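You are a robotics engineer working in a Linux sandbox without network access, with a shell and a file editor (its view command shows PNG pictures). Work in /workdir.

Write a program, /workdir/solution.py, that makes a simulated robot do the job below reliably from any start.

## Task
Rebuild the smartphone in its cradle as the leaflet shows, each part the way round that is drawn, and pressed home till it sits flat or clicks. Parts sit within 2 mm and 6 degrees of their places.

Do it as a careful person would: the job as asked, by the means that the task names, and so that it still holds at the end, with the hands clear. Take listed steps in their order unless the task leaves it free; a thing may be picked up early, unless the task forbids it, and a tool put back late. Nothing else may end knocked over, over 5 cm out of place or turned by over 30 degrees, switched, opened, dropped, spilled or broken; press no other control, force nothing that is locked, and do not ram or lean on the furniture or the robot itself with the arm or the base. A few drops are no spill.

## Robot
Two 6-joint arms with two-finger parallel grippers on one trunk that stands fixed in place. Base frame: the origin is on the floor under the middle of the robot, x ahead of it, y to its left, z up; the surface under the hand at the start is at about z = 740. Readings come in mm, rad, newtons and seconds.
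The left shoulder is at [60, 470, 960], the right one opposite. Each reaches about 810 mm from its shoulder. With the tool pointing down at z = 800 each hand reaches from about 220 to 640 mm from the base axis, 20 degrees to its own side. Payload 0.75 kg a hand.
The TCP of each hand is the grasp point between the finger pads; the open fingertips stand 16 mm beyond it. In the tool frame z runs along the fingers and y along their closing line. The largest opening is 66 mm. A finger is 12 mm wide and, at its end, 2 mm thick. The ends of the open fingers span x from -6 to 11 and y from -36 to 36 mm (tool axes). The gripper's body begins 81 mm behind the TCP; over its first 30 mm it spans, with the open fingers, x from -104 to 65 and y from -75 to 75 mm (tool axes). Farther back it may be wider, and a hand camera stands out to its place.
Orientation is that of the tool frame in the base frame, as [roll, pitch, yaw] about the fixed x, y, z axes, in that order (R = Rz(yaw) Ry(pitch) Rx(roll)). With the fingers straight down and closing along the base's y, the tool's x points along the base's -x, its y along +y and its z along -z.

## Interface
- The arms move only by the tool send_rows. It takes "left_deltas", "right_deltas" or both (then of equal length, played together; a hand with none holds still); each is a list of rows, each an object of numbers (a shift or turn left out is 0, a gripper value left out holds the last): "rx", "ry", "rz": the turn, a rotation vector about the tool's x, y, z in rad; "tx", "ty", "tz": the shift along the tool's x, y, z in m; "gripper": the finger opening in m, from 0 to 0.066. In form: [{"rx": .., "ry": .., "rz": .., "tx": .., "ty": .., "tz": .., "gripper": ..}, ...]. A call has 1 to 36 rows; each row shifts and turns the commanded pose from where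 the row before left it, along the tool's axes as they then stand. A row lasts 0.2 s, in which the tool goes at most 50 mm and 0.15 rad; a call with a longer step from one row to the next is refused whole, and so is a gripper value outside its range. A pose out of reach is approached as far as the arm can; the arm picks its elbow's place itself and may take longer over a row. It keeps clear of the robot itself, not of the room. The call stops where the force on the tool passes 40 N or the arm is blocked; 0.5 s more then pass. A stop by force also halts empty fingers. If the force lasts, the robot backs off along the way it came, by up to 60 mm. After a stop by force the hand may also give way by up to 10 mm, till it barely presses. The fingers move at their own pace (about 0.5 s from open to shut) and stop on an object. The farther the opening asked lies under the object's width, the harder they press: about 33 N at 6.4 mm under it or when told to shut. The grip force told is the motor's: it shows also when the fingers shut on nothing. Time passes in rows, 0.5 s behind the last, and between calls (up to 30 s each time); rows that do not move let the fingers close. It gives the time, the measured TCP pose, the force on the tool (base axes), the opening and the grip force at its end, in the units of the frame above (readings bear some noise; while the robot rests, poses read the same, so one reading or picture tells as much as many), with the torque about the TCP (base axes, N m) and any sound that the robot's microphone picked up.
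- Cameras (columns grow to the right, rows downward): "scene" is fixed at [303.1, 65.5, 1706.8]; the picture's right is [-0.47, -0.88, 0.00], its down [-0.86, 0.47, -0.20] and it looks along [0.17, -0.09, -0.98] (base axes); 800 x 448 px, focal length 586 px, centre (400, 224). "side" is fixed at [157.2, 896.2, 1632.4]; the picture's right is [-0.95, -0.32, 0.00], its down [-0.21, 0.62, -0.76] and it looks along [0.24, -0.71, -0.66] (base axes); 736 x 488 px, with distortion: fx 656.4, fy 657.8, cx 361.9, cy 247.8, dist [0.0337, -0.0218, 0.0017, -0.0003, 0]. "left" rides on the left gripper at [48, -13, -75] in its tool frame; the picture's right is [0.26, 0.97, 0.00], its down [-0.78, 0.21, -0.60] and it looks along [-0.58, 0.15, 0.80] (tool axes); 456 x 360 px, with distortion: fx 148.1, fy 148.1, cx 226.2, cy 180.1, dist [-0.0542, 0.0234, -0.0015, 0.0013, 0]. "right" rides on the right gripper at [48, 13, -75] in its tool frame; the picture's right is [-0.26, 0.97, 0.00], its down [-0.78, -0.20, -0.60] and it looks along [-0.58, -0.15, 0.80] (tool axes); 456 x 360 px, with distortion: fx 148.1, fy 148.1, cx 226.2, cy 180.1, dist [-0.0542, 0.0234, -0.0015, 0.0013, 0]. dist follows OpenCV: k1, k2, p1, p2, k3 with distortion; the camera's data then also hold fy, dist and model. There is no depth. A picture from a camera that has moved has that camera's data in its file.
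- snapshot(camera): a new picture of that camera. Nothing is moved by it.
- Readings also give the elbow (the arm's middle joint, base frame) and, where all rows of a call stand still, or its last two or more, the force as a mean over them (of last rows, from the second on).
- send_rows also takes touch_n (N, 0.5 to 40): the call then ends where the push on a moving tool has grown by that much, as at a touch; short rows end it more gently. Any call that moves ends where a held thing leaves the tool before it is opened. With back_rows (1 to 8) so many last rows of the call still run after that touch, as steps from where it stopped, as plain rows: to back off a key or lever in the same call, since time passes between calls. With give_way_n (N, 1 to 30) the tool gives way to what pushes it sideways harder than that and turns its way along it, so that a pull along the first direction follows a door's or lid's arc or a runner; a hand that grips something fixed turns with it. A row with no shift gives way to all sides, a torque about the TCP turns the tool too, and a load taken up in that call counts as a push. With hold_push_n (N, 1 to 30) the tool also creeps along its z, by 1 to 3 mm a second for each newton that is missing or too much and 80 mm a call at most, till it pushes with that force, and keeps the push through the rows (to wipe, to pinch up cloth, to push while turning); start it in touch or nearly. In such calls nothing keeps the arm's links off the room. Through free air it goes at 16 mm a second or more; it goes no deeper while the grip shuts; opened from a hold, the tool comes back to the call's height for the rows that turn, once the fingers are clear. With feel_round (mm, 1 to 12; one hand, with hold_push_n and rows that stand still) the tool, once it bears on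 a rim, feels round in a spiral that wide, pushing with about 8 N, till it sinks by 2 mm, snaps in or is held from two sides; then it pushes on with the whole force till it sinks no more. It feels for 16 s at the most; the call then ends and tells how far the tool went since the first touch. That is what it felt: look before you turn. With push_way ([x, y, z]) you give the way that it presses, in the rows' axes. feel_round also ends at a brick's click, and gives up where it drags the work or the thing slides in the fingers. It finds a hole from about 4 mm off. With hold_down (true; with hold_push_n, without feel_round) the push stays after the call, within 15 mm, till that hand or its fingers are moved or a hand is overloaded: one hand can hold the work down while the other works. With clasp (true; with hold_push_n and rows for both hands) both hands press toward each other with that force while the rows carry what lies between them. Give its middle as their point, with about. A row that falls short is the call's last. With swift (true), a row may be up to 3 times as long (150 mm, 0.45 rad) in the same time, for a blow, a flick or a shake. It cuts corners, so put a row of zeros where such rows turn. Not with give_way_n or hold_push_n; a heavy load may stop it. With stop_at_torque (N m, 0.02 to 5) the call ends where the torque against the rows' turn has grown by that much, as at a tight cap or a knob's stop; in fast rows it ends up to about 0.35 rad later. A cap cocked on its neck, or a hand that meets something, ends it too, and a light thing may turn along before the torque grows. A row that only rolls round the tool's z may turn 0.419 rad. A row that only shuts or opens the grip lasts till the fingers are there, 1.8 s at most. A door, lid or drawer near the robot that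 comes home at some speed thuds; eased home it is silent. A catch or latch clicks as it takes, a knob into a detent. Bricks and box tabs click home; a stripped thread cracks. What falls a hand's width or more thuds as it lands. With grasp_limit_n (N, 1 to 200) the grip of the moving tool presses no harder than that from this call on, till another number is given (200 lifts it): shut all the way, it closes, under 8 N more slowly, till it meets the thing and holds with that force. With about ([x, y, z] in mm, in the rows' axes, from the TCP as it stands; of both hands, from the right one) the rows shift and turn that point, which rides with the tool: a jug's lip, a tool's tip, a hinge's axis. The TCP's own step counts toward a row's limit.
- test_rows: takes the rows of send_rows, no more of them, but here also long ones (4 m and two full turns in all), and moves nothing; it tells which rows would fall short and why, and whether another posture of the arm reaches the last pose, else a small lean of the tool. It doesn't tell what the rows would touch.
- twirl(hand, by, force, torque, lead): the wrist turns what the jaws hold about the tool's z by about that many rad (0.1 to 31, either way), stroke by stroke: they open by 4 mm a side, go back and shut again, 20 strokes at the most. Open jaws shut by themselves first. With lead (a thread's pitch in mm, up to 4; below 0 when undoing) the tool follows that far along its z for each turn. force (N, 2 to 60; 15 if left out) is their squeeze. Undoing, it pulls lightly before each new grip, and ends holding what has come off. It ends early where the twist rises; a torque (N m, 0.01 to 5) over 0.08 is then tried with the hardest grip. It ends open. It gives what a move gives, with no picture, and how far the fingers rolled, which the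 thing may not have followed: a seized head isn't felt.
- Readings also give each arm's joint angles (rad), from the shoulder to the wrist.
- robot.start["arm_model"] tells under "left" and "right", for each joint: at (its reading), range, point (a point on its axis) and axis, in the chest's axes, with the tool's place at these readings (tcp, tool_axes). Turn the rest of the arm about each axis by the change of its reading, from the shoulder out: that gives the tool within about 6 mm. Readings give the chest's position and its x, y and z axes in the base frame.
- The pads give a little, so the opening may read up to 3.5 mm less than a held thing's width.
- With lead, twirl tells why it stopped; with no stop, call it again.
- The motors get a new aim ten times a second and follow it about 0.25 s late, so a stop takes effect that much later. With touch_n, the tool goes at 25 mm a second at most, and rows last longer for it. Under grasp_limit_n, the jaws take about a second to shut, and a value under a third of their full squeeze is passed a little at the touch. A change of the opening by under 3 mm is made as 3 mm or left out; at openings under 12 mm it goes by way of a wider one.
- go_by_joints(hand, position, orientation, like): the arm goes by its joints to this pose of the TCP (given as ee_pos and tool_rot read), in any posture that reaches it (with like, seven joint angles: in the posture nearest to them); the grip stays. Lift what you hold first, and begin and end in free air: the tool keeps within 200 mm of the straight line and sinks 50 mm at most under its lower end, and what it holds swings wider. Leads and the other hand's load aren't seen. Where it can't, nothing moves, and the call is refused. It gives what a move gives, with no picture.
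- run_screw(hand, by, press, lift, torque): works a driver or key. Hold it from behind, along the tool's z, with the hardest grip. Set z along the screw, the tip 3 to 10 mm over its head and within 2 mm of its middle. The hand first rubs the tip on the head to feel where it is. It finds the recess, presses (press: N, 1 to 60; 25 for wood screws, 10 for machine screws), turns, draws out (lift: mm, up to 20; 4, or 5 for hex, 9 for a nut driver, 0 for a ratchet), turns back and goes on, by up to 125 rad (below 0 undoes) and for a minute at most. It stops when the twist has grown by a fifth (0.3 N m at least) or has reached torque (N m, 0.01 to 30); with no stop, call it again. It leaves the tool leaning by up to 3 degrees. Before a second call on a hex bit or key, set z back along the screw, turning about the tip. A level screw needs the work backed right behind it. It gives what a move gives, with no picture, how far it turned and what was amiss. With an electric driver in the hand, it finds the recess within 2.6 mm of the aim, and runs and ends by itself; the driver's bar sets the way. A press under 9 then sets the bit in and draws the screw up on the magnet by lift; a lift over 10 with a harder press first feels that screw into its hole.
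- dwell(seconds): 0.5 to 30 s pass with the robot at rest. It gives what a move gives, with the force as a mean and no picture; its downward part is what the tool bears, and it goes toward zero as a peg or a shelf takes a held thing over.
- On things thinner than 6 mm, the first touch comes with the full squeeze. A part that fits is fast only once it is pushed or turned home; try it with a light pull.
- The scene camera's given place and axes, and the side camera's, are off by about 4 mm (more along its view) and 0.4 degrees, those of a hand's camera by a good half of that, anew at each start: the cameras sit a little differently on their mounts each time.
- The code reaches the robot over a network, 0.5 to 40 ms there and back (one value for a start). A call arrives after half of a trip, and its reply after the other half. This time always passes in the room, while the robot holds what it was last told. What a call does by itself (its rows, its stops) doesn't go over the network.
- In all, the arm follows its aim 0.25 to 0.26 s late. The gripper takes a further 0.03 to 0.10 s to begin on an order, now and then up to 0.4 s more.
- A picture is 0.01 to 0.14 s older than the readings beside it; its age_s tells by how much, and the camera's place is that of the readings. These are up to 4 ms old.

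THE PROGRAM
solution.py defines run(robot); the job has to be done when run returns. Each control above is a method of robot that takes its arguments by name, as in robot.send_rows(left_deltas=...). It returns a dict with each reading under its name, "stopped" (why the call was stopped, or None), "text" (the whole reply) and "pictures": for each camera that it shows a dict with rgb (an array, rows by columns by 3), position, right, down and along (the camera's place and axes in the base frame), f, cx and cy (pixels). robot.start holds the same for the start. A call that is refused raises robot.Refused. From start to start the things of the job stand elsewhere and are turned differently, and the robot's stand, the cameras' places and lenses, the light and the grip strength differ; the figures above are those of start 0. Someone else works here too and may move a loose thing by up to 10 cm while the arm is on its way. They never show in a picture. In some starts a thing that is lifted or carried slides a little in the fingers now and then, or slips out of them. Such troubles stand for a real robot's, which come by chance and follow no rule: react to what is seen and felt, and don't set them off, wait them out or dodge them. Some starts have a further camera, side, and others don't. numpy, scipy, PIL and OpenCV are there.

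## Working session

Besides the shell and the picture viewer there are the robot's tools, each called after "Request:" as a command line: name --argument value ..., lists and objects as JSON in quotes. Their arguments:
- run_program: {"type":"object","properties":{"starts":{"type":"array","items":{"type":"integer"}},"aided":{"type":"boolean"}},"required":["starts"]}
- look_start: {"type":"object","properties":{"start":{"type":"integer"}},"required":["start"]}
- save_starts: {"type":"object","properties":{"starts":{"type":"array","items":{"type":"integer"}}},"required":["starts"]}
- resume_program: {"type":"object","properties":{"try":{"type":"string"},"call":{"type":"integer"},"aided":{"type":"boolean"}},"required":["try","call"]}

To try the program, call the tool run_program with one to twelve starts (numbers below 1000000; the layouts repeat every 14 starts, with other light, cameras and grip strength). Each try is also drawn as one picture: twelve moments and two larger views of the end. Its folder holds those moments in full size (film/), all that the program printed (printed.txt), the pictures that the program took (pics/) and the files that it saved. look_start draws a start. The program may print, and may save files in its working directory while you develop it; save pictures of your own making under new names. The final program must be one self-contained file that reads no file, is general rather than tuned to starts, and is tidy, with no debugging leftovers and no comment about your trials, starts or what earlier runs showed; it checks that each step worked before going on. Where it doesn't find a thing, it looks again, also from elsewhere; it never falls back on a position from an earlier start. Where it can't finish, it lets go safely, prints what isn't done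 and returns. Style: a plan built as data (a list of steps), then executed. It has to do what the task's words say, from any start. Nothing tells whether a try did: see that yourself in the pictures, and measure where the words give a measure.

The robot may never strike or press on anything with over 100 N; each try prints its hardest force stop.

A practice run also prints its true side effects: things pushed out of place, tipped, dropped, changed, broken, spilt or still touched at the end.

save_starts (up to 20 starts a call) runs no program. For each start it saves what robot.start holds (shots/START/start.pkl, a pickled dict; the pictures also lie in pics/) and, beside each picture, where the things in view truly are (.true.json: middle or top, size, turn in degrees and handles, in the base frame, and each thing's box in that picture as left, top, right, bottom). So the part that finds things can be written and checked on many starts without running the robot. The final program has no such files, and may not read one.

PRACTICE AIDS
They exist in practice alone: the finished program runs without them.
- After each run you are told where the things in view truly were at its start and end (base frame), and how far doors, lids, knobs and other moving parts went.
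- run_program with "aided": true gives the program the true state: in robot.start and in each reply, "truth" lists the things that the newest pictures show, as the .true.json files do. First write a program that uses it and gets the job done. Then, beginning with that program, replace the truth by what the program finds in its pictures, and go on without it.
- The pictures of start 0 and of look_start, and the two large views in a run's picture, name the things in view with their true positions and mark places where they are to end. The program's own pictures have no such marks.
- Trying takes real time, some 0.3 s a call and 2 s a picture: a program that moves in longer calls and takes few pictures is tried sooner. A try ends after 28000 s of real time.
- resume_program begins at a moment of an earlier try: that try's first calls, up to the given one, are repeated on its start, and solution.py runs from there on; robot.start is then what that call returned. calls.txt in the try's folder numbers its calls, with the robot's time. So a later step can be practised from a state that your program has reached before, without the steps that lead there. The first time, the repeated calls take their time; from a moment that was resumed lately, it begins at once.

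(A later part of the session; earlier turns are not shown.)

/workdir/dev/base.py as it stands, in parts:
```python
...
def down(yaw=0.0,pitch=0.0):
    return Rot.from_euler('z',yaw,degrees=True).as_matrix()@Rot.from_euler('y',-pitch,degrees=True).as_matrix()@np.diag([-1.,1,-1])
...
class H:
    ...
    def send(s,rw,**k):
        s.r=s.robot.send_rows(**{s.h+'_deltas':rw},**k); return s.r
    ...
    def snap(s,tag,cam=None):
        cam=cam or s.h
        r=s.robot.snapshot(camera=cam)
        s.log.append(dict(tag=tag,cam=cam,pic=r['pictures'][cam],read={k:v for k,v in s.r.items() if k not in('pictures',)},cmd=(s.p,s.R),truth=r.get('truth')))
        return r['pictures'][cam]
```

View /workdir/tmp/a.png

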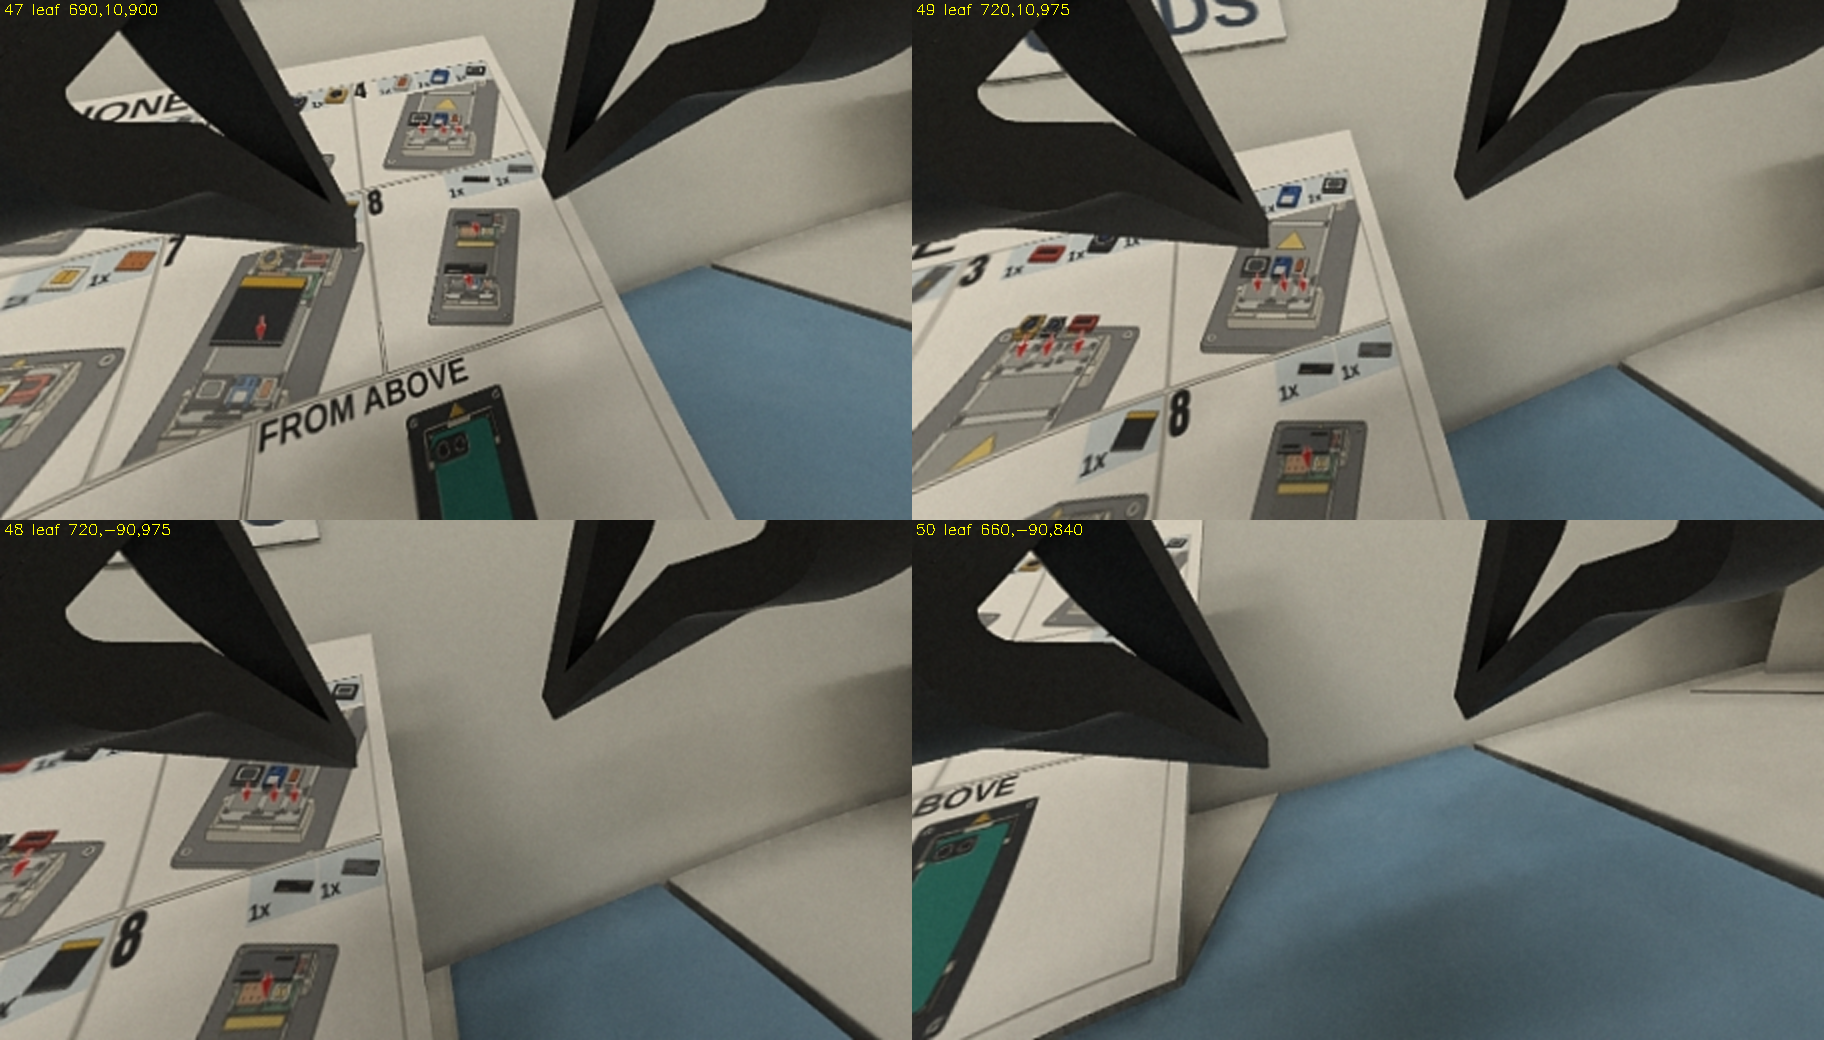

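```bash
cd /workdir
cat > dev/kin.py <<'E'
import numpy as np
from scipy.spatial.transform import Rotation as Rot
def skew(w): return np.array([[0,-w[2],w[1]],[w[2],0,-w[0]],[-w[1],w[0],0.]])
def rot(v):
    a=np.linalg.norm(v)
    if a<1e-12: return np.eye(3)
    K=skew(np.asarray(v)/a); return np.eye(3)+np.sin(a)*K+(1-np.cos(a))*K@K
def T_(R,p):
    T=np.eye(4);T[:3,:3]=R;T[:3,3]=p;return T
IDX=[0,1,3,4,5,6]
class Kin:
    def __init__(s,start,h):
        m=start['arm_model'][h]; c=np.array([0,0,960.])
        s.at=np.array(m['at'])[IDX]; s.pt=np.array(m['point'])[IDX]+c
        s.ax=np.array(m['axis'])[IDX]; s.ax/=np.linalg.norm(s.ax,axis=1)[:,None]
        s.rng=np.array(m['range'])[IDX]
        U,_,V=np.linalg.svd(np.array(m['tool_axes']).T)
        s.T0=T_(U@V,np.array(m['tcp'])+c)
    def fk(s,q,jac=False):
        T=np.eye(4); P=[];A=[]
        for i in range(6):
            P.append(T[:3,:3]@s.pt[i]+T[:3,3]);A.append(T[:3,:3]@s.ax[i])
            R=rot(s.ax[i]*(q[i]-s.at[i])); T=T@T_(R,s.pt[i]-R@s.pt[i])
        T=T@s.T0
        if not jac: return T
        P=np.array(P);A=np.array(A)
        return T,np.vstack([np.cross(A,T[:3,3]-P).T,A.T]),P,A
    def ik(s,T,q):
        q=np.array(q,float)
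        for i in range(60):
            F,J,_,_=s.fk(q,True)
            e=np.r_[T[:3,3]-F[:3,3],200*Rot.from_matrix(T[:3,:3]@F[:3,:3].T).as_rotvec()]
            J[3:]*=200
            d=np.linalg.solve(J.T@J+4*np.eye(6),J.T@e)
            d*=min(1,0.3/max(abs(d).max(),1e-9))
            q=np.clip(q+d,s.rng[:,0],s.rng[:,1])
            if abs(d).max()<1e-6: break
        return q,np.linalg.norm(e)
    def read(s,r,h):
        q0=np.array(r[h+'_joint angles'])[IDX]; q=q0.copy()
        p=np.array(r[h+'_ee_pos']); R=Rot.from_euler('xyz',r[h+'_tool_rot']).as_matrix(); el=np.array(r[h+'_elbow'])
        for i in range(2):
            F,J,P,A=s.fk(q,True)
            Je=np.zeros((3,6)); Je[:,:2]=np.cross(A[:2],P[2]-P[:2]).T
            M=np.vstack([J[:3]/.08,J[3:]/.0005,Je/.08,np.eye(6)/.0007])
            e=np.r_[(p-F[:3,3])/.08,Rot.from_matrix(R@F[:3,:3].T).as_rotvec()/.0005,(el-P[2])/.08,(q0-q)/.0007]
            d=np.linalg.lstsq(M,e,rcond=None)[0]; q=q+d
        s.res=e-M@d
        return q
E
python3 - <<'E'
import sys; sys.path.insert(0,'dev')
from kin import *
import pickle
np.set_printoptions(precision=3, suppress=True, linewidth=200)
st=pickle.load(open('shots/14/start.pkl','rb'))
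log=pickle.load(open('runs/004_start14/log.pkl','rb'))
K={h:Kin(st,h) for h in('left','right')}
for h in K:
    T,J,P,A=K[h].fk(np.zeros(6),True); print(h,T,P,A)
for l in log[:-2:3]:
    h=l['cam']; k=K[h]
    q=k.read(l['read'],h)
    qc,e=k.ik(T_(l['cmd'][1],l['cmd'][0]),q)
    print(l['tag'],q,np.abs(k.res).max().round(1),(q-qc)*1000,round(e,2))
E
```

```text
left [[   1.       0.001   -0.001  119.404]
 [  -0.001    1.      -0.     469.982]
 [   0.001    0.       1.    1759.71 ]
 [   0.       0.       0.       1.   ]] [[  60.     470.     912.   ]
 [  60.     470.     960.   ]
 [ 119.553  470.052 1260.003]
 [ 119.547  469.985 1460.002]
 [ 119.534  469.976 1559.958]
 [ 119.521  469.991 1664.686]] [[ 0.  0. -1.]
 [-0.  1.  0.]
 [-0.  1.  0.]
 [ 0.  0. -1.]
 [ 0.  1.  0.]
 [ 0.  0. -1.]]
right [[   1.      -0.001   -0.001  119.418]
 [   0.001    1.       0.    -469.965]
 [   0.001   -0.       1.    1759.828]
 [   0.       0.       0.       1.   ]] [[  60.    -470.     911.9  ]
 [  60.    -470.     960.   ]
 [ 119.508 -470.027 1260.024]
 [ 119.526 -469.999 1459.999]
 [ 119.476 -470.015 1560.09 ]
 [ 119.525 -470.014 1664.912]] [[ 0.  0.  1.]
 [ 0.  1.  0.]
 [ 0.  1. -0.]
 [-0.  0.  1.]
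 [ 0.  1.  0.]
 [ 0.  0.  1.]]
520,212,880,0,0 [0.51  0.68  1.146 0.01  1.32  0.506] 5.0 [-1.287 -9.341 15.68   9.849 -2.896 -4.298] 0.0
560,212,795,-30,25 [ 0.469  0.712  1.504  0.062  0.52  -0.094] 3.5 [  0.458  23.117 -12.228  13.262  17.697  -0.29 ] 0.0
553,170,795,-90,25 [ 0.419  0.9    1.141  0.492  0.998 -1.396] 5.0 [ 7.141 26.049 -8.483 11.317  6.665  4.316] 0.0
460,217,795,0,0 [0.56  0.648 1.538 0.017 0.97  0.551] 5.0 [ -4.282   9.514   0.828  17.04    3.954 -11.885] 0.0
460,300,850,0,0 [0.395 0.45  1.701 0.021 1.016 0.387] 4.9 [ -6.817  18.649   7.926  20.625  -0.927 -14.116] 0.0
540,43,860,0,0 [0.774 1.214 0.244 0.006 1.703 0.779] 2.8 [ 46.715 126.318 -90.841   5.804  54.891  52.558] 57.89
530,43,805,0,25 [ 0.946  0.808  1.338 -0.478  0.827  1.235] 3.5 [ 109.449 -209.166  510.835 -103.718 -200.699  247.842] 0.0
490,0,805,-90,25 [ 0.829  0.797  1.359  0.448  0.74  -1.037] 2.8 [  97.733 -232.825  556.578   75.694 -300.311  -49.648] 0.0
leaf 690,110,900 [ 0.74   0.745  1.3   -1.154  0.641  1.561] 6.0 [  83.093 -323.334  671.083 -356.63  -133.181  511.596] 0.0
leaf 720,110,975 [ 0.704  0.726  1.07  -0.885  0.744  1.198] 2.5 [  77.351 -304.995  600.    -263.621 -142.606  388.137] 21.13
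mat [0.627 0.626 1.169 0.002 1.356 0.629] 5.7 [ 6.391 -0.636 -6.06   1.559 15.094  9.345] 0.0
430,-210,795,0,0 [0.615 0.601 1.637 0.    0.92  0.62 ] 2.5 [ 2.519 18.589 -8.355 -0.274  4.933  8.395] 0.0
540,-200,795,0,0 [0.51  0.922 1.02  0.002 1.224 0.517] 3.4 [ -2.087  30.974 -27.376   1.49   19.034   6.148] 0.0
530,-130,795,0,25 [ 0.72   0.814  1.3   -0.415  0.76   0.976] 5.5 [ -2.986  21.139  -9.919   7.654  11.021 -15.137] 0.0
420,-140,795,0,25 [ 0.873  0.585  1.75  -0.601  0.616  1.33 ] 4.3 [-1.539 19.164 -8.069 -3.969  2.156 -2.539] 0.0
530,-150,795,90,25 [ 0.47   0.829  1.236  0.487  0.933 -1.373] 4.5 [ 4.787 -1.623  1.747 -1.835  1.629  1.336] 0.0
leaf 720,-90,975 [ 0.515  0.929  0.697 -0.623  0.757  0.805] 1.5 [-138.112 -291.052  600.     -62.832 -297.531  102.685] 35.63
leaf 660,10,840 [ 0.641  0.92   1.134 -1.163  0.557  1.511] 3.9 [-192.629 -301.425 1098.901 -422.376 -456.552  516.73 ] 123.78
```

```bash
cd /workdir; cat >> dev/base.py <<'E'
from kin import *
def row(A,B):
    D=np.linalg.inv(A)@B; t=D[:3,3]/1000; v=Rot.from_matrix(D[:3,:3]).as_rotvec()
    return dict(tx=t[0],ty=t[1],tz=t[2],rx=v[0],ry=v[1],rz=v[2])
class J(H):
    def __init__(s,robot,h):
        H.__init__(s,robot,h); s.k=Kin(robot.start,h); s.qc=s.k.read(s.r,h); s.q=s.qc.copy(); s.data=[]
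    def path(s,qs,hold=0,**k):
        Ts=[s.k.fk(q) for q in [s.qc]+list(qs)]
        rw=[row(a,b) for a,b in zip(Ts,Ts[1:])]+[{}]*hold
        for i in range(0,len(rw),36): s.send(rw[i:i+36],**k)
        s.qc=np.array(qs[-1]); s.q=s.k.read(s.r,s.h); s.p,s.R=Ts[-1][:3,3],Ts[-1][:3,:3]
        s.data.append(dict(qc=s.qc,q=s.q,r={k:v for k,v in s.r.items() if k not in('pictures','truth')}))
    def goq(s,q,hold=2,step=35,**k):
        n=1
        while True:
            qs=[s.qc+(q-s.qc)*(i+1)/n for i in range(n)]
            Ts=[s.k.fk(x) for x in [s.qc]+qs]
            rw=[row(a,b) for a,b in zip(Ts,Ts[1:])]
            if all(np.linalg.norm([r['tx'],r['ty'],r['tz']])<step/1000 and np.linalg.norm([r['rx'],r['ry'],r['rz']])<0.14 for r in rw): break
            n+=1
        s.path(qs,hold,**k)
    def goT(s,p,R,seed=None,**k):
        q,e=s.k.ik(T_(R,np.array(p,float)),s.qc if seed is None else seed)
        if e>0.5: print('IK short',p,e); return False
        s.goq(q,**k); return True
E
cat > solution.py <<'E'
import sys; sys.path.insert(0,'/workdir/dev')
from base import *
def run(robot):
    L=J(robot,'left')
    L.goT((450,100,900),down(0,0))
    L.goT((450,100,900),down(-90,0))
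    L.goT((450,100,900),down(-180,0)); print(L.q)
    L.goT((520,45,870),down(-180,-35)); print(L.q)
    L.snap('a');L.snap('scene','scene');L.snap('side','side')
    L.goT((585,45,820),down(-180,-35)); print(L.q,L.qc,L.r['text'])
    L.snap('a');L.snap('scene','scene');L.snap('side','side')
    q0=L.qc.copy()
    amp=[0.016,0.028,0.04,0.03,0.03,0.03]
    for j in range(6):
        for k in list(range(1,11))+list(range(9,-11,-1))+list(range(-9,1)):
            q=q0.copy(); q[j]+=amp[j]*k/10
            L.path([q],1); L.data[-1]['j']=j
            if k%5==0: L.snap(f'j{j} {k}')
    pickle.dump(L.log,open('log.pkl','wb'));pickle.dump(L.data,open('data.pkl','wb'))
E
```

```text
(no output)
```

Request:
run_program --starts '[14]'

```text
start 14: the program ran to its end; ended at 234 s after 299 calls; force stops 0; side effects: none; picture: runs/005_start14/film.png
truly, at the start (base frame, mm): screen frame middle [553.0, 212.0, 756.0], turned -92.0 degrees; earpiece middle [559.0, -226.0, 755.0], turned -86.0 degrees; loudspeaker middle [496.0, -106.0, 756.0], turned -86.0 degrees; vibration unit middle [504.0, -230.0, 756.0], turned -86.0 degrees; main board middle [416.0, 217.0, 755.0], turned -92.0 degrees; flat battery pack middle [420.0, 307.0, 756.0], turned -92.0 degrees; main camera middle [551.0, -102.0, 756.0], turned -86.0 degrees; wide camera middle [555.0, -164.0, 756.0], turned -86.0 degrees; charging socket block middle [500.0, -168.0, 756.0], turned -86.0 degrees; chip shield middle [443.0, -137.0, 754.0], turned -86.0 degrees; card reader middle [447.0, -207.0, 754.0], turned -86.0 degrees; board cover middle [385.0, -131.0, 754.0], turned -86.0 degrees; speaker cover middle [391.0, -220.0, 754.0], turned -86.0 degrees; back cover middle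 [399.0, 62.0, 744.0], turned 5.0 degrees; module mat middle [470.0, -170.0, 746.0], turned -86.0 degrees; wide plug middle [355.0, -458.0, 744.0], turned -90.0 degrees
truly, at the end (base frame, mm): screen frame middle [553.0, 212.0, 756.0], turned -92.0 degrees; earpiece middle [559.0, -226.0, 755.0], turned -86.0 degrees; loudspeaker middle [496.0, -106.0, 756.0], turned -86.0 degrees; vibration unit middle [504.0, -230.0, 756.0], turned -86.0 degrees; main board middle [416.0, 217.0, 755.0], turned -92.0 degrees; flat battery pack middle [420.0, 307.0, 756.0], turned -92.0 degrees; main camera middle [551.0, -102.0, 756.0], turned -86.0 degrees; wide camera middle [555.0, -164.0, 756.0], turned -86.0 degrees; charging socket block middle [500.0, -168.0, 756.0], turned -86.0 degrees; chip shield middle [443.0, -137.0, 754.0], turned -86.0 degrees; card reader middle [447.0, -207.0, 754.0], turned -86.0 degrees; board cover middle [385.0, -131.0, 754.0], turned -86.0 degrees; speaker cover middle [391.0, -220.0, 754.0], turned -86.0 degrees; back cover middle [399.0, 62.0, 744.0], turned 5.0 degrees; leaflet middle [777.0, 58.0, 873.0], turned -91.0 degrees; wide parts mat middle [503.0, 259.0, 746.0], turned -92.0 degrees
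[ 0.76  0.71  1.02  0.01  1.41 -2.38]
[ 0.89  0.82  1.03 -0.57  0.96 -2.  ]
[ 0.81  1.12  0.63 -0.5   1.01 -2.15] [ 0.8   1.12  0.64 -0.51  1.   -2.14] time_s: 12.8
left_ee_pos: [582.4, 43.7, 819.9]
left_tool_rot: [-3.141, -0.601, 0.004]
left_wrist_force: [-10.5, 11.5, 1.3]
left_mean force: [-9.82, 10.15, 1.33]
left_wrist_torque: [-0.07, -0.09, 0.04]
left_grip_width: 66.0
left_grasp_force: 0.0
left_joint angles: [0.806, 1.121, 0.0, 0.627, -0.503, 1.014, -2.147]
left_elbow: [264.9, 256.9, 1036.9]
right_ee_pos: [370.2, -193.8, 1016.0]
right_tool_rot: [-3.13, -0.016, -3.138]
right_wrist_force: [-1.1, -0.6, -1.2]
right_mean force: [-0.96, -0.85, -0.39]
right_wrist_torque: [0.03, -0.02, -0.01]
right_grip_width: 66.0
right_grasp_force: 0.1
right_joint angles: [0.728, 0.209, 0.0, 1.447, 0.002, 1.506, 0.723]
right_elbow: [150.0, -390.1, 1241.2]
left joints allow a turn about the tool's z of: [0.873, -5.061]
chest position: [-0.1, -0.0, 960.0]
chest axes: [[1.0, 0.0, 0.0], [0.0, 1.0, 0.0], [0.0, 0.0, 1.0]]
```

```bash
cd /workdir; python3 -c "import matplotlib; print(matplotlib.__version__)"; cat > tmp/p1.py <<'E'
import sys; sys.path.insert(0,'dev')
from kin import *
import pickle
import matplotlib; matplotlib.use('Agg'); import matplotlib.pyplot as plt
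D=[d for d in pickle.load(open(sys.argv[1],'rb')) if 'j' in d]
k=Kin(pickle.load(open('shots/14/start.pkl','rb')),'left')
fig,ax=plt.subplots(3,6,figsize=(18,9))
for j in range(6):
    E=[d for d in D if d['j']==j]
    qc=np.array([d['qc'] for d in E]); q=np.array([d['q'] for d in E]); q0=qc[-1]
    ax[0,j].plot((qc[:,j]-q0[j])*1000,(q[:,j]-q0[j])*1000,'.-'); ax[0,j].grid()
    ax[1,j].plot((q-q[0])*1000); ax[1,j].grid()
    tau=[]
    for d in E:
        _,Jm,_,_=k.fk(d['q'],True); Jm[:3]/=1000
        tau.append(Jm.T@np.r_[d['r']['left_mean force'] if 'left_mean force' in d['r'] else d['r']['left_wrist_force'],d['r']['left_wrist_torque']])
    tau=np.array(tau)
    ax[2,j].plot((qc[:,j]-q[:,j])*1000,tau[:,j],'.-'); ax[2,j].grid()
    print(j,np.polyfit((qc[:,j]-q[:,j]),tau[:,j],1))
plt.tight_layout(); plt.savefig('tmp/a.png',dpi=90)
E
python3 tmp/p1.py runs/005_start14/data.pkl; python3 - <<'E'
import pickle,cv2,numpy as np
log=pickle.load(open('/workdir/runs/005_start14/log.pkl','rb'))
a=log[3]['pic']['rgb']; b=log[4]['pic']['rgb']; c=log[5]['pic']['rgb']
M=np.zeros((360+488,1536,3),np.uint8); M[:360,:456]=a; M[360:360+448,:800]=b; M[360:,800:]=c; M[:360,456:912]=log[0]['pic']['rgb']
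cv2.imwrite('/workdir/tmp/b.png',M[:,:,::-1])
E
```

```text
Traceback (most recent call last):
  File "<string>", line 1, in <module>
    import matplotlib; print(matplotlib.__version__)
    ^^^^^^^^^^^^^^^^^
ModuleNotFoundError: No module named 'matplotlib'
Traceback (most recent call last):
  File "/workdir/tmp/p1.py", line 4, in <module>
    import matplotlib; matplotlib.use('Agg'); import matplotlib.pyplot as plt
    ^^^^^^^^^^^^^^^^^
ModuleNotFoundError: No module named 'matplotlib'
```

View /workdir/tmp/a.png

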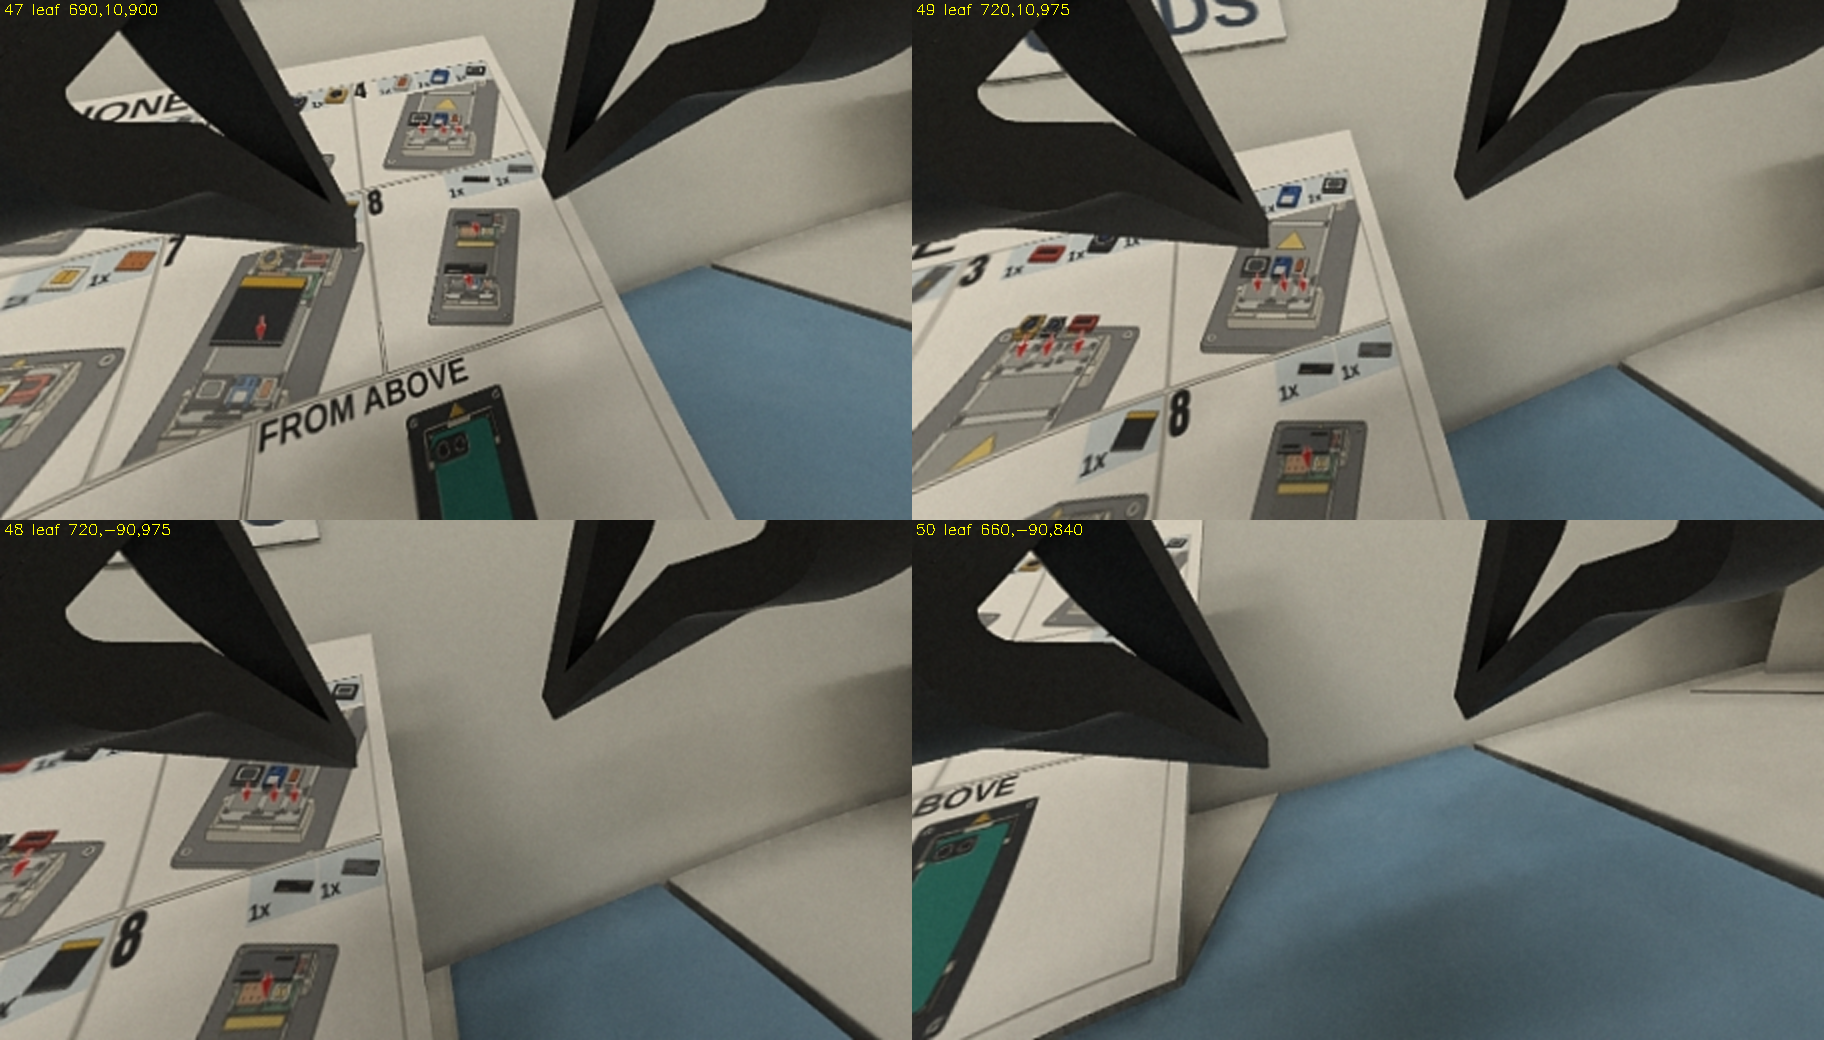

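View /workdir/tmp/b.png

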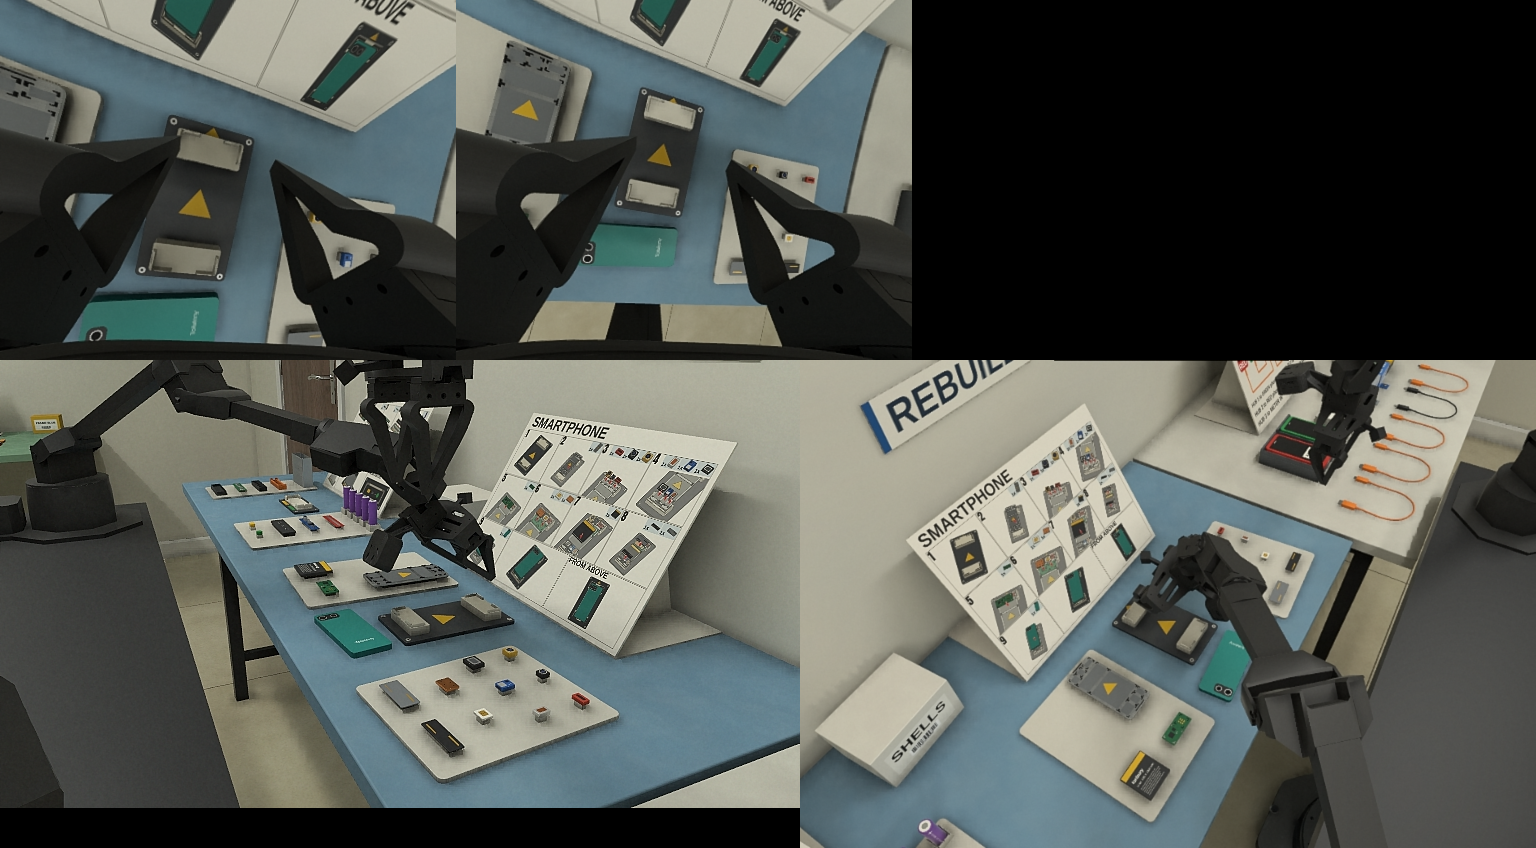

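```bash
cd /workdir; cat > dev/plot.py <<'E'
import cv2,numpy as np
COL=[(200,0,0),(0,140,0),(0,0,220),(160,120,0),(160,0,160),(0,140,200),(0,0,0)]
def panel(series,title='',W=300,Hh=260):
    im=np.full((Hh,W,3),255,np.uint8)
    xs=np.concatenate([np.asarray(s[0],float) for s in series]); ys=np.concatenate([np.asarray(s[1],float) for s in series])
    x0,x1,y0,y1=xs.min(),xs.max()+1e-9,ys.min(),ys.max()+1e-9
    fx=lambda x:(38+(np.asarray(x)-x0)/(x1-x0)*(W-46)); fy=lambda y:(Hh-18-(np.asarray(y)-y0)/(y1-y0)*(Hh-36))
    def ticks(a,b):
        st=10**np.floor(np.log10((b-a)/3)); st*=[m for m in(1,2,5,10) if (b-a)/(st*m)<8][0]
        return np.arange(np.ceil(a/st)*st,b,st)
    for t in ticks(x0,x1):
        cv2.line(im,(int(fx(t)),14),(int(fx(t)),Hh-16),(225,)*3); cv2.putText(im,f'{t:.4g}',(int(fx(t))-8,Hh-4),0,0.33,0)
    for t in ticks(y0,y1):
        cv2.line(im,(36,int(fy(t))),(W,int(fy(t))),(225,)*3); cv2.putText(im,f'{t:.4g}',(1,int(fy(t))+3),0,0.33,0)
    for i,s in enumerate(series):
        P=np.c_[fx(s[0]),fy(s[1])].astype(np.int32)
        if len(s)<3: cv2.polylines(im,[P],False,COL[i%7],1,cv2.LINE_AA)
        for p in P: cv2.circle(im,tuple(map(int,p)),1,COL[i%7],-1)
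    cv2.putText(im,title,(40,11),0,0.4,0)
    return im
def grid(ims,cols,out):
    ims=list(ims)
    while len(ims)%cols: ims.append(ims[0]*0+255)
    cv2.imwrite(out,np.vstack([np.hstack(ims[i:i+cols]) for i in range(0,len(ims),cols)]))
E
cat > tmp/p1.py <<'E'
import sys; sys.path.insert(0,'dev')
from kin import *; from plot import *
import pickle
D=[d for d in pickle.load(open(sys.argv[1],'rb')) if 'j' in d]
k=Kin(pickle.load(open('shots/14/start.pkl','rb')),'left')
A=[];B=[];C=[]
for j in range(6):
    E=[d for d in D if d['j']==j]
    qc=np.array([d['qc'] for d in E]); q=np.array([d['q'] for d in E]); q0=qc[-1]
    A.append(panel([((qc[:,j]-q0[j])*1000,(q[:,j]-q0[j])*1000)],f'j{j} q vs qc'))
    B.append(panel([(np.arange(len(q)),(q-q[0])[:,i]*1000) for i in range(6) if i!=j],'others'))
    tau=[]
    for d in E:
        _,Jm,_,_=k.fk(d['q'],True); Jm[:3]/=1000
        tau.append(Jm.T@np.r_[d['r']['left_mean force'] if 'left_mean force' in d['r'] else d['r']['left_wrist_force'],d['r']['left_wrist_torque']])
    tau=np.array(tau)
    C.append(panel([((qc[:,j]-q[:,j])*1000,tau[:,j])],'tau vs err'))
    print(j,np.polyfit((qc[:,j]-q[:,j]),tau[:,j],1))
grid(A+B+C,6,'tmp/a.png')
E
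python3 tmp/p1.py runs/005_start14/data.pkl
```

```text
0 [-70.11533106  -0.53193776]
1 [-54.06697661  -0.80179181]
2 [-11.01931583   0.72530201]
3 [-10.95759074  -0.11523532]
4 [-108.51565866   -1.80700424]
5 [-8.86814399  0.09473067]
```

View /workdir/tmp/a.png

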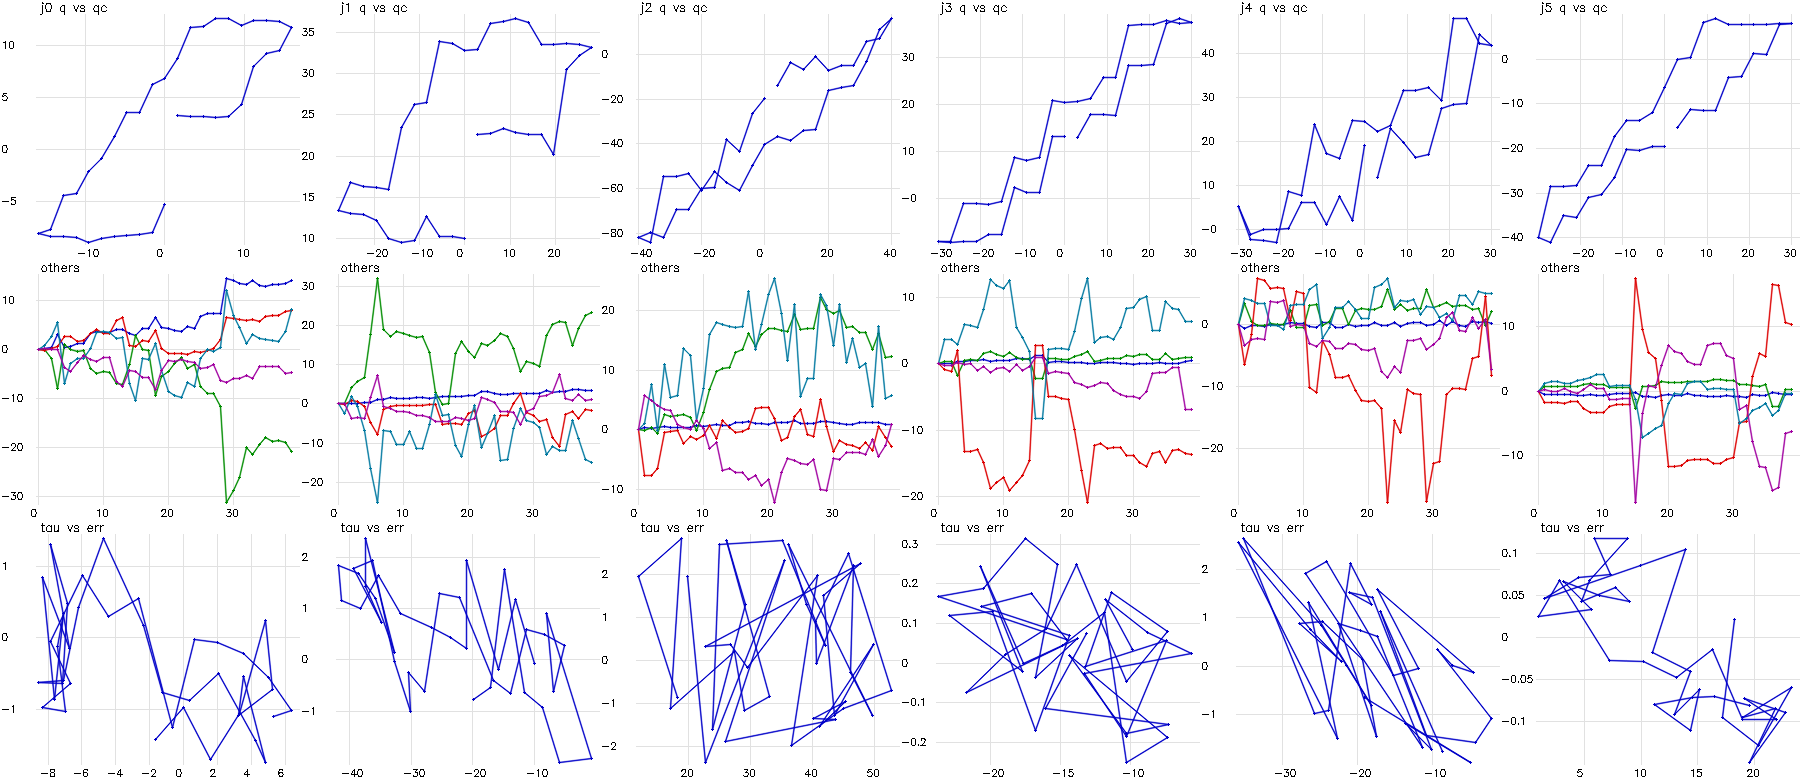

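```bash
cd /workdir; python3 - <<'E'
import sys; sys.path.insert(0,'dev')
from kin import *
import pickle
np.set_printoptions(precision=1, suppress=True, linewidth=200)
D=[d for d in pickle.load(open('runs/005_start14/data.pkl','rb')) if 'j' in d]
k=Kin(pickle.load(open('shots/14/start.pkl','rb')),'left')
for d in D[200:222]+D[160:175]:
    r=d['r']; q=k.read(r,'left')
    print(d['j'],r['time_s'],r['left_ee_pos'],r['left_tool_rot'],r['left_elbow'],(d['q']-d['qc'])*1000,r['left_wrist_force'],r['left_wrist_torque'],abs(k.res).max().round(1))
E
```

```text
5 197.8 [583.8, 43.5, 814.6] [-3.138, -0.595, -0.003] [266.2, 256.1, 1031.1] [  0.6  22.2 -32.1  17.   18.6 -18.2] [2.6, -2.8, -0.5] [0.05, 0.13, 0.06] 4.1
5 198.7 [583.9, 43.4, 814.6] [-3.142, -0.595, 0.003] [267.1, 256.0, 1031.0] [  0.1  23.  -33.8  18.1  18.8 -17.2] [-2.7, 3.9, -0.1] [0.02, -0.05, -0.1] 5.3
5 199.6 [583.9, 43.4, 814.7] [3.14, -0.595, 0.003] [267.1, 256.0, 1031.0] [  0.   22.9 -33.8  18.5  18.5 -20.4] [-3.7, 3.2, 0.2] [0.08, -0.05, -0.1] 5.2
5 200.5 [583.9, 43.4, 814.7] [3.14, -0.595, 0.003] [267.1, 256.0, 1031.0] [  0.   22.9 -33.8  18.5  18.5 -23.4] [-0.3, 0.0, -0.4] [0.12, 0.02, 0.01] 5.2
5 201.4 [583.9, 43.4, 814.7] [3.136, -0.595, 0.012] [267.1, 256.0, 1031.0] [  0.1  23.  -33.9  18.2  18.9 -19. ] [-0.2, -0.6, 0.2] [0.11, 0.03, -0.04] 5.3
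5 202.4 [583.9, 43.4, 814.7] [3.136, -0.595, 0.012] [267.1, 256.0, 1031.0] [  0.   22.9 -33.7  18.2  18.5 -21.9] [-0.2, 0.0, 0.9] [0.12, 0.03, -0.02] 5.3
5 203.3 [583.9, 43.4, 814.7] [3.131, -0.595, 0.019] [267.1, 256.0, 1031.0] [ -0.1  22.9 -33.7  18.6  18.2 -19.6] [0.0, 0.0, 0.0] [0.16, -0.02, -0.07] 5.0
5 204.2 [584.0, 43.3, 814.7] [3.131, -0.595, 0.019] [267.1, 256.0, 1031.0] [ -0.   23.3 -34.8  18.8  18.7 -22.8] [-4.0, 5.3, 0.0] [0.01, -0.04, -0.1] 4.8
5 205.1 [584.0, 43.2, 814.8] [3.128, -0.595, 0.028] [267.1, 256.0, 1031.0] [ -0.   23.4 -35.4  19.2  19.6 -19.1] [-5.7, 5.8, 0.3] [0.01, -0.12, -0.08] 4.8
5 206.0 [584.0, 43.2, 814.9] [3.126, -0.595, 0.028] [267.1, 256.0, 1031.0] [ -0.1  23.2 -35.3  19.5  19.  -22. ] [-4.3, 4.9, 0.2] [0.01, -0.11, -0.11] 4.7
5 207.0 [584.0, 43.2, 814.9] [3.126, -0.595, 0.028] [267.1, 256.0, 1031.0] [ -0.1  23.2 -35.3  19.5  19.  -19. ] [-1.6, 1.8, 1.1] [0.1, -0.03, -0.05] 4.7
5 207.9 [584.2, 43.2, 815.1] [3.126, -0.597, 0.026] [267.1, 256.0, 1031.0] [ -0.   22.8 -34.4  17.7  17.3 -16.3] [1.2, -1.9, 0.3] [0.04, 0.1, 0.01] 5.2
5 208.8 [584.0, 43.1, 815.0] [3.126, -0.597, 0.026] [267.1, 256.0, 1031.0] [  0.2  22.9 -34.2  17.9  17.3 -13.2] [0.8, -1.1, 0.3] [0.07, 0.1, -0.01] 5.8
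5 209.7 [584.0, 43.2, 815.0] [3.126, -0.597, 0.026] [267.1, 256.0, 1031.0] [  0.1  22.8 -34.1  17.8  17.4 -10.2] [1.0, -2.0, -0.1] [0.05, 0.05, 0.0] 5.6
5 210.6 [584.0, 43.2, 815.0] [3.126, -0.597, 0.026] [267.1, 256.0, 1031.0] [  0.1  22.8 -34.1  17.8  17.4  -7.2] [1.7, -2.2, 0.1] [0.02, 0.1, -0.02] 5.6
5 211.6 [583.2, 43.4, 810.9] [3.127, -0.596, 0.019] [266.0, 256.2, 1032.1] [  0.4  19.6 -14.5  15.7   1.4  -2.7] [7.1, -9.6, -1.2] [0.0, 0.09, 0.08] 5.4
5 212.5 [583.6, 45.5, 811.4] [-3.141, -0.595, 0.016] [267.2, 256.0, 1030.9] [ -0.2  23.  -22.5   9.7  15.1  -0.8] [-6.3, 6.8, -0.1] [-0.09, -0.02, -0.03] 5.8
5 213.4 [583.7, 45.6, 812.4] [-3.136, -0.595, 0.009] [267.2, 256.0, 1030.9] [ -0.2  23.  -26.1  10.4  19.4  -5.6] [-7.7, 6.9, -0.5] [-0.06, -0.1, 0.0] 5.7
5 214.3 [583.8, 45.5, 812.6] [-3.138, -0.595, 0.009] [267.2, 256.0, 1030.9] [ -0.3  23.1 -27.   11.1  19.2  -3.1] [-6.1, 6.9, 0.2] [-0.06, -0.06, 0.04] 5.3
5 215.2 [584.3, 44.8, 814.3] [-3.136, -0.597, 0.005] [267.2, 256.0, 1030.9] [ -0.1  23.7 -33.5  11.6  22.6  -6.3] [-7.5, 8.7, -0.5] [-0.06, -0.08, 0.02] 5.7
5 216.3 [585.1, 43.3, 817.8] [3.142, -0.6, 0.005] [267.2, 256.0, 1030.9] [  0.   23.5 -43.8  15.1  25.7  -9. ] [-4.7, 4.4, 1.9] [0.04, -0.06, 0.08] 6.1
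5 217.2 [585.0, 43.1, 817.7] [-3.142, -0.6, 0.004] [267.2, 256.0, 1030.9] [ -0.   23.5 -43.7  16.5  24.7  -7.7] [-2.4, 1.3, 0.6] [0.07, 0.01, 0.12] 5.9
4 161.0 [584.0, 43.9, 813.6] [-3.14, -0.599, 0.0] [266.3, 256.0, 1032.1] [  0.5  20.2 -24.   12.2   8.7  -7.9] [6.9, -8.0, -0.8] [0.09, 0.11, 0.02] 3.2
4 161.9 [583.4, 44.9, 813.0] [-3.133, -0.591, 0.0] [267.3, 255.8, 1030.9] [ -0.2  23.4 -30.5  16.3  16.9 -11.3] [-5.4, 4.6, 0.3] [-0.06, -0.13, 0.01] 6.9
4 162.9 [583.4, 44.7, 813.1] [-3.135, -0.591, 0.0] [266.1, 256.0, 1032.0] [  0.3  20.6 -25.6  16.   10.8 -10.4] [5.9, -6.6, -1.5] [0.08, 0.06, 0.05] 5.1
4 163.8 [582.3, 45.7, 810.5] [-3.131, -0.588, -0.004] [266.1, 256.0, 1032.0] [  0.3  20.  -16.5  15.5   4.3 -10.2] [6.0, -6.6, -2.3] [-0.1, -0.01, 0.0] 4.8
4 164.7 [582.3, 45.8, 810.5] [-3.131, -0.588, -0.004] [266.1, 256.0, 1032.0] [  0.2  20.  -16.8  15.6   2.1 -10.3] [4.4, -4.2, -1.4] [-0.07, 0.02, -0.06] 4.9
4 165.6 [581.9, 47.5, 810.5] [-3.124, -0.586, 0.002] [266.1, 256.0, 1032.0] [  0.4  20.3 -18.2  11.9   9.4  -4.3] [-1.0, 1.8, -0.3] [-0.08, -0.05, 0.01] 4.6
4 166.5 [581.8, 47.7, 810.5] [-3.123, -0.585, 0.002] [266.1, 256.0, 1032.0] [  0.3  20.2 -18.1  12.    7.4  -4.4] [0.7, 0.6, -1.1] [-0.11, -0.01, -0.02] 4.7
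4 167.5 [581.8, 47.7, 810.6] [-3.122, -0.586, 0.002] [266.1, 256.0, 1032.0] [  0.5  20.1 -18.2  11.3   4.6  -4.1] [1.2, -0.1, -0.8] [-0.07, 0.0, -0.03] 4.3
4 168.4 [580.2, 49.4, 809.9] [-3.113, -0.576, 0.0] [266.0, 255.9, 1030.9] [  0.8  22.5 -23.3  15.2  17.3  -8.3] [-5.8, 6.7, -0.4] [-0.06, -0.12, 0.02] 6.2
4 169.3 [580.2, 49.4, 810.0] [-3.113, -0.576, 0.0] [266.0, 256.0, 1032.1] [  0.6  19.7 -18.7  15.4  11.9  -8. ] [1.5, -0.5, -1.4] [0.06, 0.02, 0.11] 5.1
4 170.2 [580.2, 49.4, 810.2] [-3.113, -0.576, 0.0] [266.0, 256.0, 1032.1] [  0.6  19.6 -19.   15.4  15.2  -8.1] [1.1, -1.6, -1.1] [0.06, 0.02, 0.11] 5.0
4 171.1 [581.3, 48.2, 813.0] [-3.117, -0.579, 0.004] [267.0, 256.0, 1030.9] [  0.1  23.2 -34.2  17.8  24.1 -11.1] [-8.3, 8.9, 0.3] [-0.08, -0.07, 0.02] 4.0
4 172.1 [581.3, 48.1, 813.1] [-3.119, -0.579, 0.004] [267.0, 256.0, 1030.9] [  0.   23.3 -35.   18.6  26.9 -11.5] [-8.1, 7.8, 1.3] [-0.06, -0.09, 0.03] 3.8
4 173.0 [583.0, 46.5, 813.9] [-3.124, -0.592, -0.004] [266.0, 256.0, 1031.9] [  0.9  20.  -26.5   9.8  11.4 -10.6] [7.1, -6.6, 0.8] [0.07, 0.12, 0.01] 4.5
4 173.9 [582.9, 46.5, 814.0] [-3.124, -0.59, -0.002] [266.0, 256.0, 1031.9] [  0.8  20.5 -28.8  11.7  17.3 -10.7] [-2.0, 1.8, 0.1] [0.12, 0.02, 0.08] 5.0
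```

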